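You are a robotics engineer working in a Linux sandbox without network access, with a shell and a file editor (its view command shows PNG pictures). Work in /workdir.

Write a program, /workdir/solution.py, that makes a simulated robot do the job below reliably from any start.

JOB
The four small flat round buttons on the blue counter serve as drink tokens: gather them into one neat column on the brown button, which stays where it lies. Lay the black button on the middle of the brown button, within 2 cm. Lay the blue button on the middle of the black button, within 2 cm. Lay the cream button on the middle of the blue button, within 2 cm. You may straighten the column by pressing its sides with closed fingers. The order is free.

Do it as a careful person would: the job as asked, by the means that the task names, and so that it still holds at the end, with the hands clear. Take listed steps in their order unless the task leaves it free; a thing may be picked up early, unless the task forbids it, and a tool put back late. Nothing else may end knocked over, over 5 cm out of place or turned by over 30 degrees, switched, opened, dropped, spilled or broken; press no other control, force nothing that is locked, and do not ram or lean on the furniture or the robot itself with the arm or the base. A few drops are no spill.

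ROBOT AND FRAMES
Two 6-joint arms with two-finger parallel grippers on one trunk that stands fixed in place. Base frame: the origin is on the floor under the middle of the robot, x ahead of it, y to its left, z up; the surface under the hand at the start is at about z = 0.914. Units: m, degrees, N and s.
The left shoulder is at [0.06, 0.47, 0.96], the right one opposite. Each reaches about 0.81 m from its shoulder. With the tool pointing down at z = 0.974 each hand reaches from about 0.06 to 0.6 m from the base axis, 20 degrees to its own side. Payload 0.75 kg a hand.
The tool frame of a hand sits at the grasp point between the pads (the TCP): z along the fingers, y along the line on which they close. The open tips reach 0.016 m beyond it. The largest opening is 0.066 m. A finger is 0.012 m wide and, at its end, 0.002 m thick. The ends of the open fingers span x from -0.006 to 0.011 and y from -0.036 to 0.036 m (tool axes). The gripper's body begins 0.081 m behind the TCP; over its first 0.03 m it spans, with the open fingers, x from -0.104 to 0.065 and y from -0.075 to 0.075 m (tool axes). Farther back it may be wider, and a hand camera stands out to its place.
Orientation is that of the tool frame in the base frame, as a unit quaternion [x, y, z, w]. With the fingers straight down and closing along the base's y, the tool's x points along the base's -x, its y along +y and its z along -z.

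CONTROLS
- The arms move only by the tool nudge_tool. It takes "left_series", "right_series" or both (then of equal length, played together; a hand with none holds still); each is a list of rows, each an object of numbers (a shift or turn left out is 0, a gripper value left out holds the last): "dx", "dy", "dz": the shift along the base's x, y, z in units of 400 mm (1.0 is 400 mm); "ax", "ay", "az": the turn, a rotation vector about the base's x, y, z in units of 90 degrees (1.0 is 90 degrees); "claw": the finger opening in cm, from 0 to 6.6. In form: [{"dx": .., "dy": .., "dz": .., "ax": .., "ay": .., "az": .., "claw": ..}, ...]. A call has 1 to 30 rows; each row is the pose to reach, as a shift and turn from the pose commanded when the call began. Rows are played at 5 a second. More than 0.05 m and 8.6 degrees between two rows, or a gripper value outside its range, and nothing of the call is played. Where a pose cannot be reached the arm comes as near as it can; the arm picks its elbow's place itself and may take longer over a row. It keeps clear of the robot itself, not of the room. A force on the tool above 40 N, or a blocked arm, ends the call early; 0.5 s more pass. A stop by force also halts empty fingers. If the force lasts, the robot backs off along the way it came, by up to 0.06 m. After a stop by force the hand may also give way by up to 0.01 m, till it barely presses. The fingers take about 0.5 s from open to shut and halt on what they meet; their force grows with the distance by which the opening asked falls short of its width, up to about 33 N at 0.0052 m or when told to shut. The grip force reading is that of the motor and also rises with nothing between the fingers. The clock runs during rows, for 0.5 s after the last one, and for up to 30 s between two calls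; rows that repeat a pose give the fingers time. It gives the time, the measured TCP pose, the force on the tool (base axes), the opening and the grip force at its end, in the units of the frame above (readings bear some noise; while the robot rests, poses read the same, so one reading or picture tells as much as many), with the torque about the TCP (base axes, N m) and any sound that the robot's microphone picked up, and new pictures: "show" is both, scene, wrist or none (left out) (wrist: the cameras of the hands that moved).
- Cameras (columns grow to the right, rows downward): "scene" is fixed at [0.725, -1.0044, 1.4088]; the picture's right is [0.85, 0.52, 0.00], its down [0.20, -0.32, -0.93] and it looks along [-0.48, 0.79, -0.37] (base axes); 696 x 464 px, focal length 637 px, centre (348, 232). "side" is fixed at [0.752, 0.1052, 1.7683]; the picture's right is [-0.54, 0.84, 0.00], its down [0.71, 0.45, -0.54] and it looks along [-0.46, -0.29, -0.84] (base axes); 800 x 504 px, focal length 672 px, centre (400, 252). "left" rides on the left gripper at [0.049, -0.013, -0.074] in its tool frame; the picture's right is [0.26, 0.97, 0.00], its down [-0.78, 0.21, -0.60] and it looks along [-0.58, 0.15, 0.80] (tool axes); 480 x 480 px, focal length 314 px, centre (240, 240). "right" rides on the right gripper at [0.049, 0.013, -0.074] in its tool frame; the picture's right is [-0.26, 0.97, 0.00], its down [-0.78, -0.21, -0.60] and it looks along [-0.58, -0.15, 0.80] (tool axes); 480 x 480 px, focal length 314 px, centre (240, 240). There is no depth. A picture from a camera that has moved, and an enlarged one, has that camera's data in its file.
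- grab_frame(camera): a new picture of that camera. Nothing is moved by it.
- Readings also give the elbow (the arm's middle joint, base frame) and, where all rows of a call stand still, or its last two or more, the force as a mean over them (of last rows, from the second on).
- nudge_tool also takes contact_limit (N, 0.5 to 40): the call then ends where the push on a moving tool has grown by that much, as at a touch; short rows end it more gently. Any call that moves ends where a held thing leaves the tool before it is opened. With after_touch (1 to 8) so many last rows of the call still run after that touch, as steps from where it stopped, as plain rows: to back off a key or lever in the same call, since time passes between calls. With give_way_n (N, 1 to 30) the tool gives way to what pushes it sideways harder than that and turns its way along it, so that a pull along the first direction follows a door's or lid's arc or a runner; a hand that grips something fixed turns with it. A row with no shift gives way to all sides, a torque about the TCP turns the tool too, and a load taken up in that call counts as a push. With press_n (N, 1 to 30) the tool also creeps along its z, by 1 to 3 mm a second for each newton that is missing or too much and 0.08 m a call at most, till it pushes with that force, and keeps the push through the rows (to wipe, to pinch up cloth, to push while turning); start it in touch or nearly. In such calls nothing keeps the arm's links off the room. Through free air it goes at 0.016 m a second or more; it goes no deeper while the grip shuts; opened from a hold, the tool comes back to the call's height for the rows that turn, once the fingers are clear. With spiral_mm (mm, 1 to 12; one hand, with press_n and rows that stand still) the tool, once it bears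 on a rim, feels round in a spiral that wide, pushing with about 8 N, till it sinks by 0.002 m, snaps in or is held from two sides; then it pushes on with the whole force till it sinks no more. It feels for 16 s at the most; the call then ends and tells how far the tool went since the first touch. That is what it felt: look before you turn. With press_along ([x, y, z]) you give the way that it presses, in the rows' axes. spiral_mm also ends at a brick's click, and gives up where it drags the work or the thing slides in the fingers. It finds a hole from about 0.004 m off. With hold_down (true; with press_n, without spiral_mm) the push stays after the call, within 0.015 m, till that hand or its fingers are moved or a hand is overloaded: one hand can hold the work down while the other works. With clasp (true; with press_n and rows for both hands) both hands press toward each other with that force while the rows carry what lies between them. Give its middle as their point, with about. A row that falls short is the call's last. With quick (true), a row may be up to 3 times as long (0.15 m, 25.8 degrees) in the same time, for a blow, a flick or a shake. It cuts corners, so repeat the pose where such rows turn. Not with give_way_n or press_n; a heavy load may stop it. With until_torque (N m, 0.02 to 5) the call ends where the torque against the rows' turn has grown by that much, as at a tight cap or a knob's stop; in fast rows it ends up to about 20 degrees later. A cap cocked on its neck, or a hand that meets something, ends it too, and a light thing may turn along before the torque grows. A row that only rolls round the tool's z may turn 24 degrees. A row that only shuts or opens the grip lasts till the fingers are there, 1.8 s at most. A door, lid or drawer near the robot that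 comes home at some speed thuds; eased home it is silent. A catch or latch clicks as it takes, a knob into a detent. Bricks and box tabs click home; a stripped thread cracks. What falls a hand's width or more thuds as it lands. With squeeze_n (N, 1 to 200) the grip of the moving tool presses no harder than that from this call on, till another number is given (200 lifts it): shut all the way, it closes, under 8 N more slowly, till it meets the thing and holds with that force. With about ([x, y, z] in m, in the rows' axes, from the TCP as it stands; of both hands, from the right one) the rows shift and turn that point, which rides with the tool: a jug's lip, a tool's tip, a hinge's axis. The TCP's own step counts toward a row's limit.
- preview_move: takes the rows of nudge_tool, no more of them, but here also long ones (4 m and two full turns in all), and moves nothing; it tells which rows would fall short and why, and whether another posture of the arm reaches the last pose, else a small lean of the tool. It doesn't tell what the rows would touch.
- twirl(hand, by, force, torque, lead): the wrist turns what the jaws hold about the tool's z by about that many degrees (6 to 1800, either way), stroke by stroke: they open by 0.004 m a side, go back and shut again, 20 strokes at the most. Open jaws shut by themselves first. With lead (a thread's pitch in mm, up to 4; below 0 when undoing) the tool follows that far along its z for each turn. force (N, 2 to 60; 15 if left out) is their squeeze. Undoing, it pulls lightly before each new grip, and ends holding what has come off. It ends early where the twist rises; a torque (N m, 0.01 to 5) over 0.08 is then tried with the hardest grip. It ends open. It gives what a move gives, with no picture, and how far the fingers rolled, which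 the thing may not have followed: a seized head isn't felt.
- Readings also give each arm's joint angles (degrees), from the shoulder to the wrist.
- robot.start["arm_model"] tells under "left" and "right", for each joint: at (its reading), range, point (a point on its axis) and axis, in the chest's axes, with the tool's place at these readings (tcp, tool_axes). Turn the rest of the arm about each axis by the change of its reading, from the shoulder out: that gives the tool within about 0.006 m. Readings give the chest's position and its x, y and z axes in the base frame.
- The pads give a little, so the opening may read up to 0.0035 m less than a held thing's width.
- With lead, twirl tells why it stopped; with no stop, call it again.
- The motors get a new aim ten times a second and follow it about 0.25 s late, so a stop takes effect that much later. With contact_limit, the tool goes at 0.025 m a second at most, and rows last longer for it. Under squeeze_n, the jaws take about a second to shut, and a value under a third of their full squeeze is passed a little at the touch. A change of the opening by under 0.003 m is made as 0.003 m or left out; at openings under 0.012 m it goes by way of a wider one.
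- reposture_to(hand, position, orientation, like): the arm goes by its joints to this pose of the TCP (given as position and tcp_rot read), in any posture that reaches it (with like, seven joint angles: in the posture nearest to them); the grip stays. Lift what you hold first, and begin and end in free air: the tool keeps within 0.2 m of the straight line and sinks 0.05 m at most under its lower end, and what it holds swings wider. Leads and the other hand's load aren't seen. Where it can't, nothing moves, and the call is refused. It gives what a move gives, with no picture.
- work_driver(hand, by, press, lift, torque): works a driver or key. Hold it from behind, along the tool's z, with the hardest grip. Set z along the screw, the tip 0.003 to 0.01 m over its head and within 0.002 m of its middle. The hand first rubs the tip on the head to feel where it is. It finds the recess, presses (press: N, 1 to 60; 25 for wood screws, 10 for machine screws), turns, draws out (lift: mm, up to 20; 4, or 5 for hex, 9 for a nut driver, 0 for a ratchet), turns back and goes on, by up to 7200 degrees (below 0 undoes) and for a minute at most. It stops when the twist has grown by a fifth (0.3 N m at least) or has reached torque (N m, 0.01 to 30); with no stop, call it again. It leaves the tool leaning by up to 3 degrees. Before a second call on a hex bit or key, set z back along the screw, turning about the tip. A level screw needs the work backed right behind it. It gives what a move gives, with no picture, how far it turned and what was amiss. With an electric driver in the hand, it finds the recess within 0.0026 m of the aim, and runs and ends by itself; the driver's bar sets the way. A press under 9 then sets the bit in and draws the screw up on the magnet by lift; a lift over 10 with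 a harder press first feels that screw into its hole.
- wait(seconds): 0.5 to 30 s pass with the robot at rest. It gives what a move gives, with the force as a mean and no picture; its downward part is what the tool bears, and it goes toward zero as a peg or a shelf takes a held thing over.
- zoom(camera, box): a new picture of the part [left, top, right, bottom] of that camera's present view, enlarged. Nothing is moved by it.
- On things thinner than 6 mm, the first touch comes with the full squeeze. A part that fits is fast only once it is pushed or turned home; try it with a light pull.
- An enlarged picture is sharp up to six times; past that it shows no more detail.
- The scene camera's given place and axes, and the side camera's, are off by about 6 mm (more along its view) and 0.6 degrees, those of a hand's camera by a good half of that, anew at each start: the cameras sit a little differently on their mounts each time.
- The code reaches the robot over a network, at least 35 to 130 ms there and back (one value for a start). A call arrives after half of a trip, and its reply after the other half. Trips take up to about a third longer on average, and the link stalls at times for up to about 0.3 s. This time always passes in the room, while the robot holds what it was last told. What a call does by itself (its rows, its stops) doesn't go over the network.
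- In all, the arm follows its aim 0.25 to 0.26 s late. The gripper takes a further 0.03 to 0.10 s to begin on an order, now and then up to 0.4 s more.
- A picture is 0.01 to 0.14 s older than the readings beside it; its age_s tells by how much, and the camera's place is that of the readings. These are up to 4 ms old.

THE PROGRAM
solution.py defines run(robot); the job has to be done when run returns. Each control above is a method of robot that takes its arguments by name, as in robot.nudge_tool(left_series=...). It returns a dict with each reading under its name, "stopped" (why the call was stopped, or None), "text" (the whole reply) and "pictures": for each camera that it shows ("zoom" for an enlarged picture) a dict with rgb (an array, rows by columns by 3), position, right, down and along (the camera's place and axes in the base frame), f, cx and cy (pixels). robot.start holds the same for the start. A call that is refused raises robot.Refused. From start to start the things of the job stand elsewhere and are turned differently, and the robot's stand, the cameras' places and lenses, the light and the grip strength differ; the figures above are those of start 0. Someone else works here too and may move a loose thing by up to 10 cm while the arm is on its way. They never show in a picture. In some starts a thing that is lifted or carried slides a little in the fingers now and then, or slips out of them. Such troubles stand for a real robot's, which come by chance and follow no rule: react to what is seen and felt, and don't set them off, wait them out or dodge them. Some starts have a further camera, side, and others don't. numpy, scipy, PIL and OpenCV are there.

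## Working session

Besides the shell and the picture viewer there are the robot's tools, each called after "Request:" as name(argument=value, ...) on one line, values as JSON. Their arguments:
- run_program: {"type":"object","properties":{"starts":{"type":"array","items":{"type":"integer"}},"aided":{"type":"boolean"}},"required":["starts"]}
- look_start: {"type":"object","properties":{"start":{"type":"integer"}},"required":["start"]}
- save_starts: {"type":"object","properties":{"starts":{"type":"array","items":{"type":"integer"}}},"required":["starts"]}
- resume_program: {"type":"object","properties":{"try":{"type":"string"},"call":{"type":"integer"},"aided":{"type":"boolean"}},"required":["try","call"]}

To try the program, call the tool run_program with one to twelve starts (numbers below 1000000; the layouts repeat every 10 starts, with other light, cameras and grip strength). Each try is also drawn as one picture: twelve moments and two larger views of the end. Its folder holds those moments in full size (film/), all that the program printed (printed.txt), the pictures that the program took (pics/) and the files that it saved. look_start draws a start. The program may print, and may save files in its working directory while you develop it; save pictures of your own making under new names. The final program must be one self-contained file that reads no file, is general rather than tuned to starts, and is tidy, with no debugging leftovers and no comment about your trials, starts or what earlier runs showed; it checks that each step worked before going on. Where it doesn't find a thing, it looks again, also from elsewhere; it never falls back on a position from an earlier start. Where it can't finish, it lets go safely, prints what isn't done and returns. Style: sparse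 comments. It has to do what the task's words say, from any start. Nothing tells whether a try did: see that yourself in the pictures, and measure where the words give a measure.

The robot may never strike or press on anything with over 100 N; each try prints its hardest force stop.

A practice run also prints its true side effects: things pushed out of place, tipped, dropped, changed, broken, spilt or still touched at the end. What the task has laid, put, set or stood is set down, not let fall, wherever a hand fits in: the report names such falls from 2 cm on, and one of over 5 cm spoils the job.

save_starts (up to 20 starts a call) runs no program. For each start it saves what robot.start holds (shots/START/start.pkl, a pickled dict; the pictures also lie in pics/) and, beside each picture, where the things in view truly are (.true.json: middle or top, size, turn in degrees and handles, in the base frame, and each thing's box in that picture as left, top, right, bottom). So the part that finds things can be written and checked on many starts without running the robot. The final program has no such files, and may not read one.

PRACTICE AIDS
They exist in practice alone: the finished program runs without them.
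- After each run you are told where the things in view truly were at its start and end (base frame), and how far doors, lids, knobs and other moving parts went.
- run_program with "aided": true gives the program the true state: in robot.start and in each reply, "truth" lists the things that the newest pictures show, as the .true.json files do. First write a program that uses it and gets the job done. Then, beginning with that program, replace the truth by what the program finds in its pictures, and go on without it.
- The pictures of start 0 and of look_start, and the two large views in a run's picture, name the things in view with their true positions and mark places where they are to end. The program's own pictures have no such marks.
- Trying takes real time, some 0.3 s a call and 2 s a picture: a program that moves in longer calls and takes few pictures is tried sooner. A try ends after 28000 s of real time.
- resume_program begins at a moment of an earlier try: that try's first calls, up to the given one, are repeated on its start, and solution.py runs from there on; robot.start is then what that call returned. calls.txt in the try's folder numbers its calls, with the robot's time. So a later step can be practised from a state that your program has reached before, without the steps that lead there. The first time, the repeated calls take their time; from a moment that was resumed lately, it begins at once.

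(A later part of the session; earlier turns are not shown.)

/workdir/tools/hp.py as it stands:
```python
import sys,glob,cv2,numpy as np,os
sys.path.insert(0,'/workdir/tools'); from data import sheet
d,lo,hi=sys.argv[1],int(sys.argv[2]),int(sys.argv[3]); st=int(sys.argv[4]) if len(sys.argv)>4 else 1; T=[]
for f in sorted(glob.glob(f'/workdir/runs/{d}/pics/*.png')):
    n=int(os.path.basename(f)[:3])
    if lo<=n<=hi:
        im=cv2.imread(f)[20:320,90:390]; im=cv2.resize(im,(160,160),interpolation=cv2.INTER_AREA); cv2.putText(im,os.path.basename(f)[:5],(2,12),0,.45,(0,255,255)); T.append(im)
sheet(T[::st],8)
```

View /workdir/view/ends.jpg

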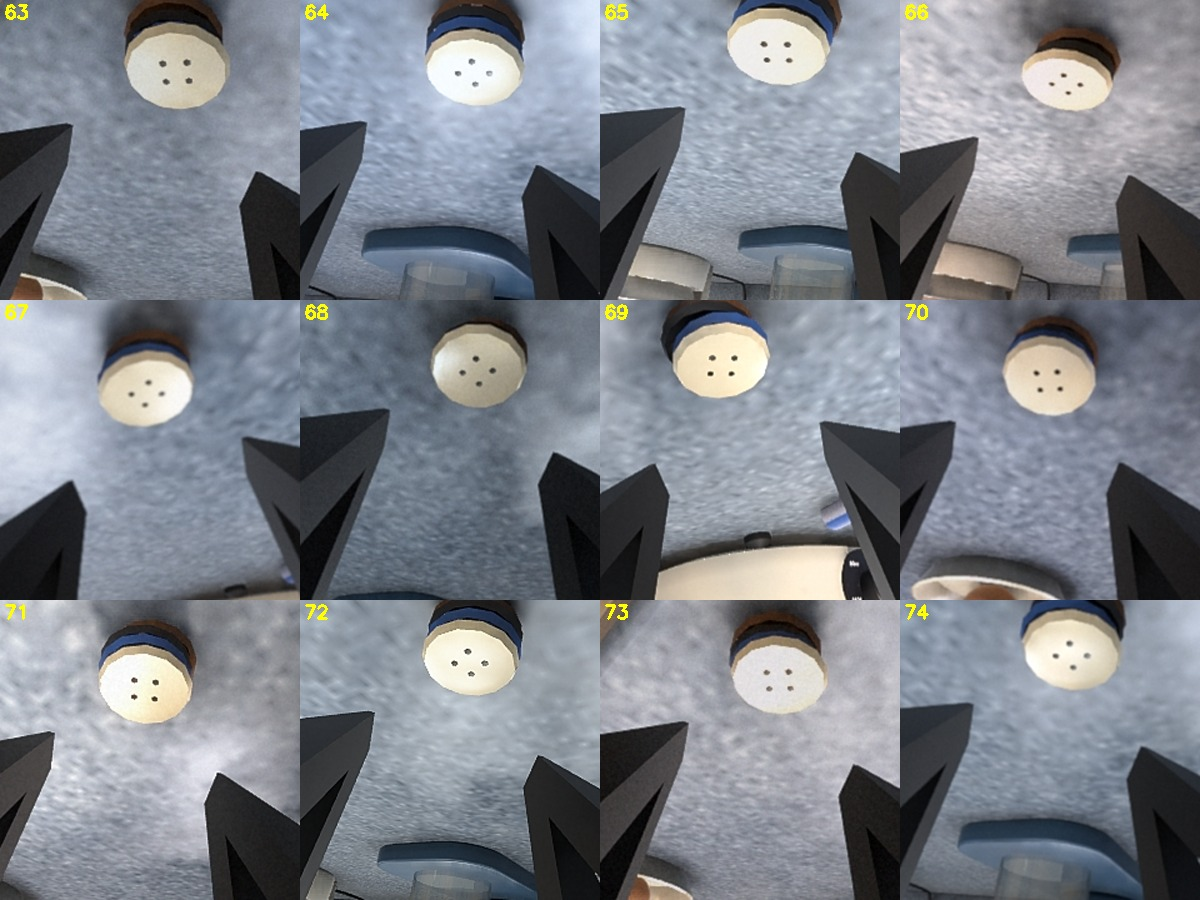

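```bash
cd /workdir && grep -n wait runs/019_start66/calls.txt; n=$(grep wait runs/019_start66/calls.txt | head -1 | cut -d' ' -f1); sed -n "$((n-5)),$((n+8))p" runs/019_start66/calls.txt; ls runs/019_start66/pics/*.png | xargs -n1 basename | tr '\n' ' '; python3 tools/hp.py 019_start66 0 999 >/dev/null; cmp core.py solution.py && echo; echo final-in-place
```

```text
103:103 205.9 s wait
98 193.8 s grab_frame
99 195.6 s nudge_tool
100 198.2 s nudge_tool
101 200.0 s nudge_tool
102 203.9 s nudge_tool
103 205.9 s wait
104 208.5 s nudge_tool
105 213.4 s nudge_tool
106 215.6 s nudge_tool
107 220.8 s nudge_tool
108 223.6 s nudge_tool
109 223.7 s grab_frame
110 225.7 s nudge_tool
111 225.8 s grab_frame
000_left.png 000_right.png 000_scene.png 000_side.png 009_left.png 012_left.png 014_left.png 016_left.png 019_left.png 021_left.png 023_left.png 028_right.png 031_right.png 033_right.png 035_right.png 038_right.png 040_right.png 042_right.png 046_right.png 048_right.png 051_right.png 055_right.png 057_right.png 060_right.png 061_right.png 063_right.png 066_right.png 072_right.png 074_right.png 078_right.png 080_right.png 087_right.png 090_right.png 092_right.png 100_left.png 102_left.png 105_left.png 109_left.png 111_left.png 113_left.png 114_left.png 117_left.png 119_left.png 132_right.png 134_right.png 137_right.png 140_right.png 143_right.png 145_right.png 146_right.png 148_right.png 150_right.png 157_right.png 159_right.png 161_right.png 167_right.png 169_right.png 172_right.png 179_left.png 181_left.png 184_left.png 187_left.png 189_left.png 192_left.png 193_left.png 195_left.png 203_left.png 205_left.png 207_left.png 209_left.png 214_left.png 216_left.png 219_left.png 
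final-in-place
```

View /workdir/view/a.jpg

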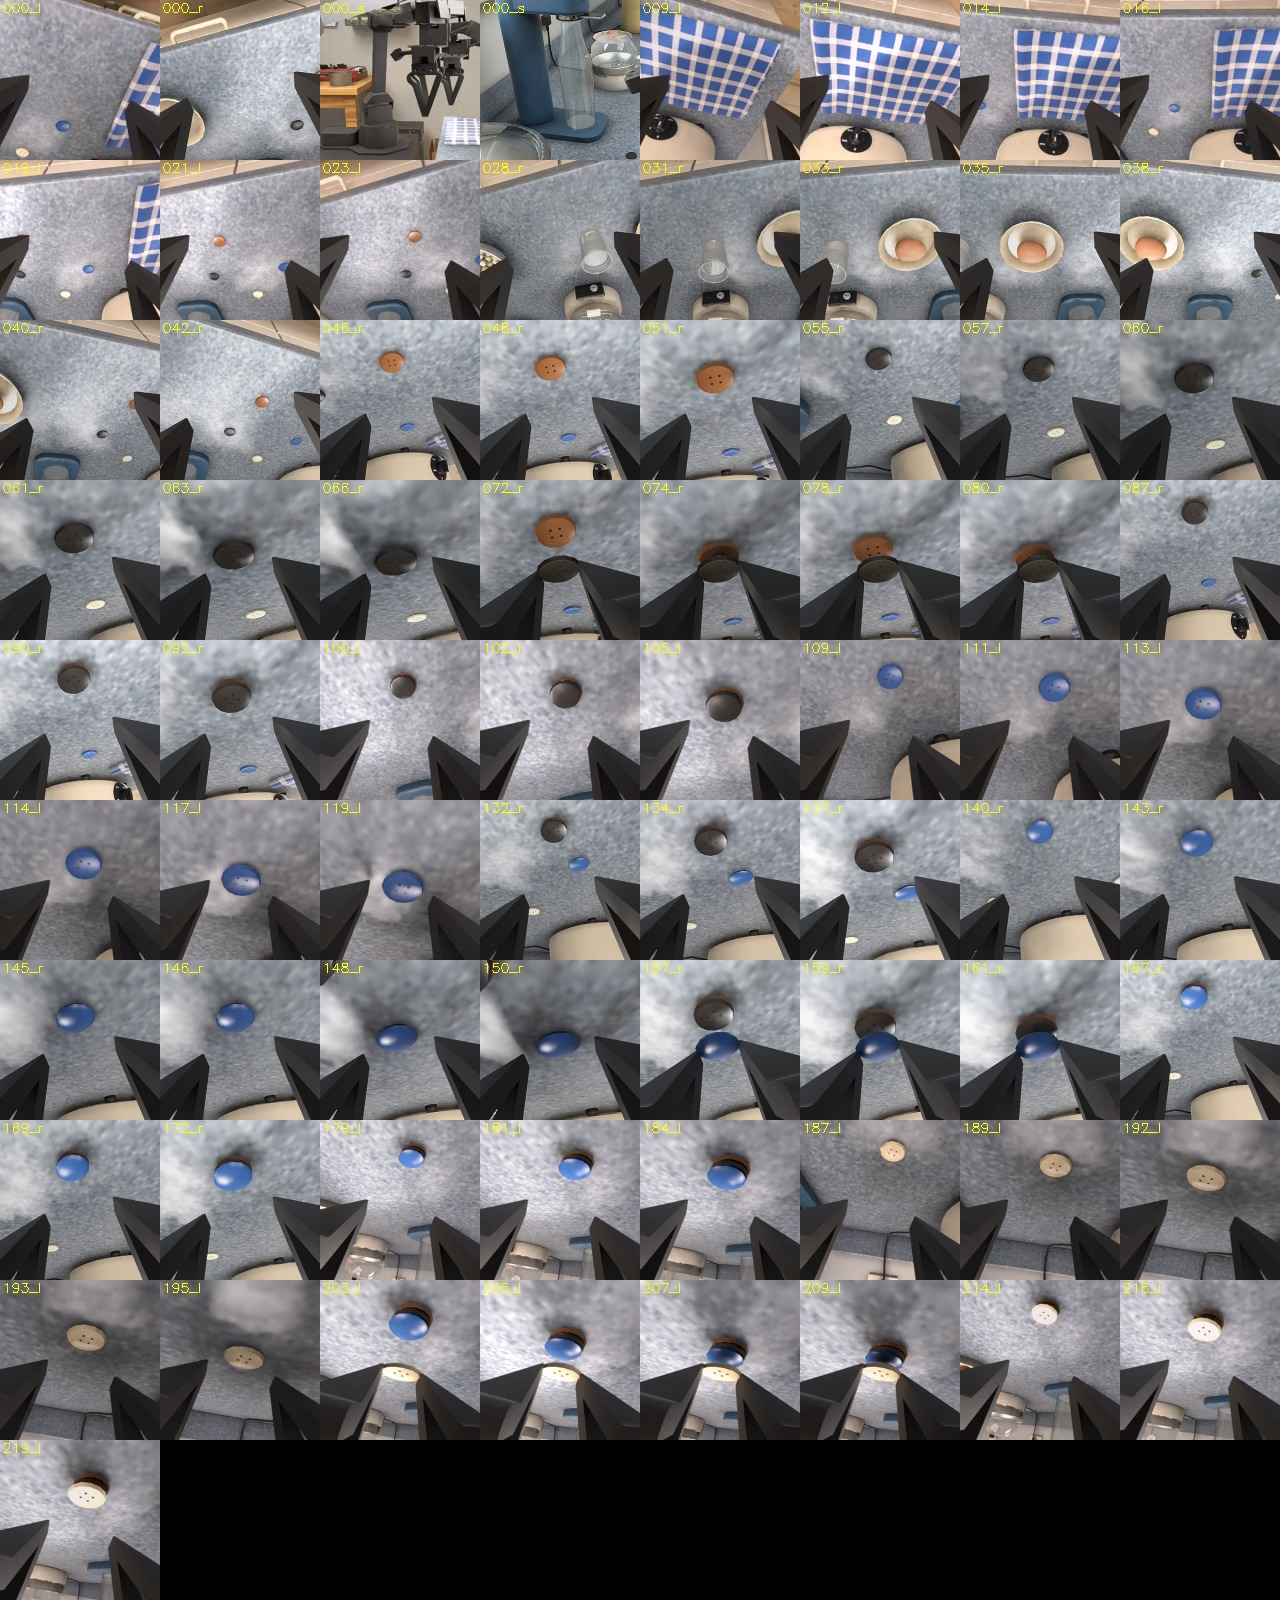

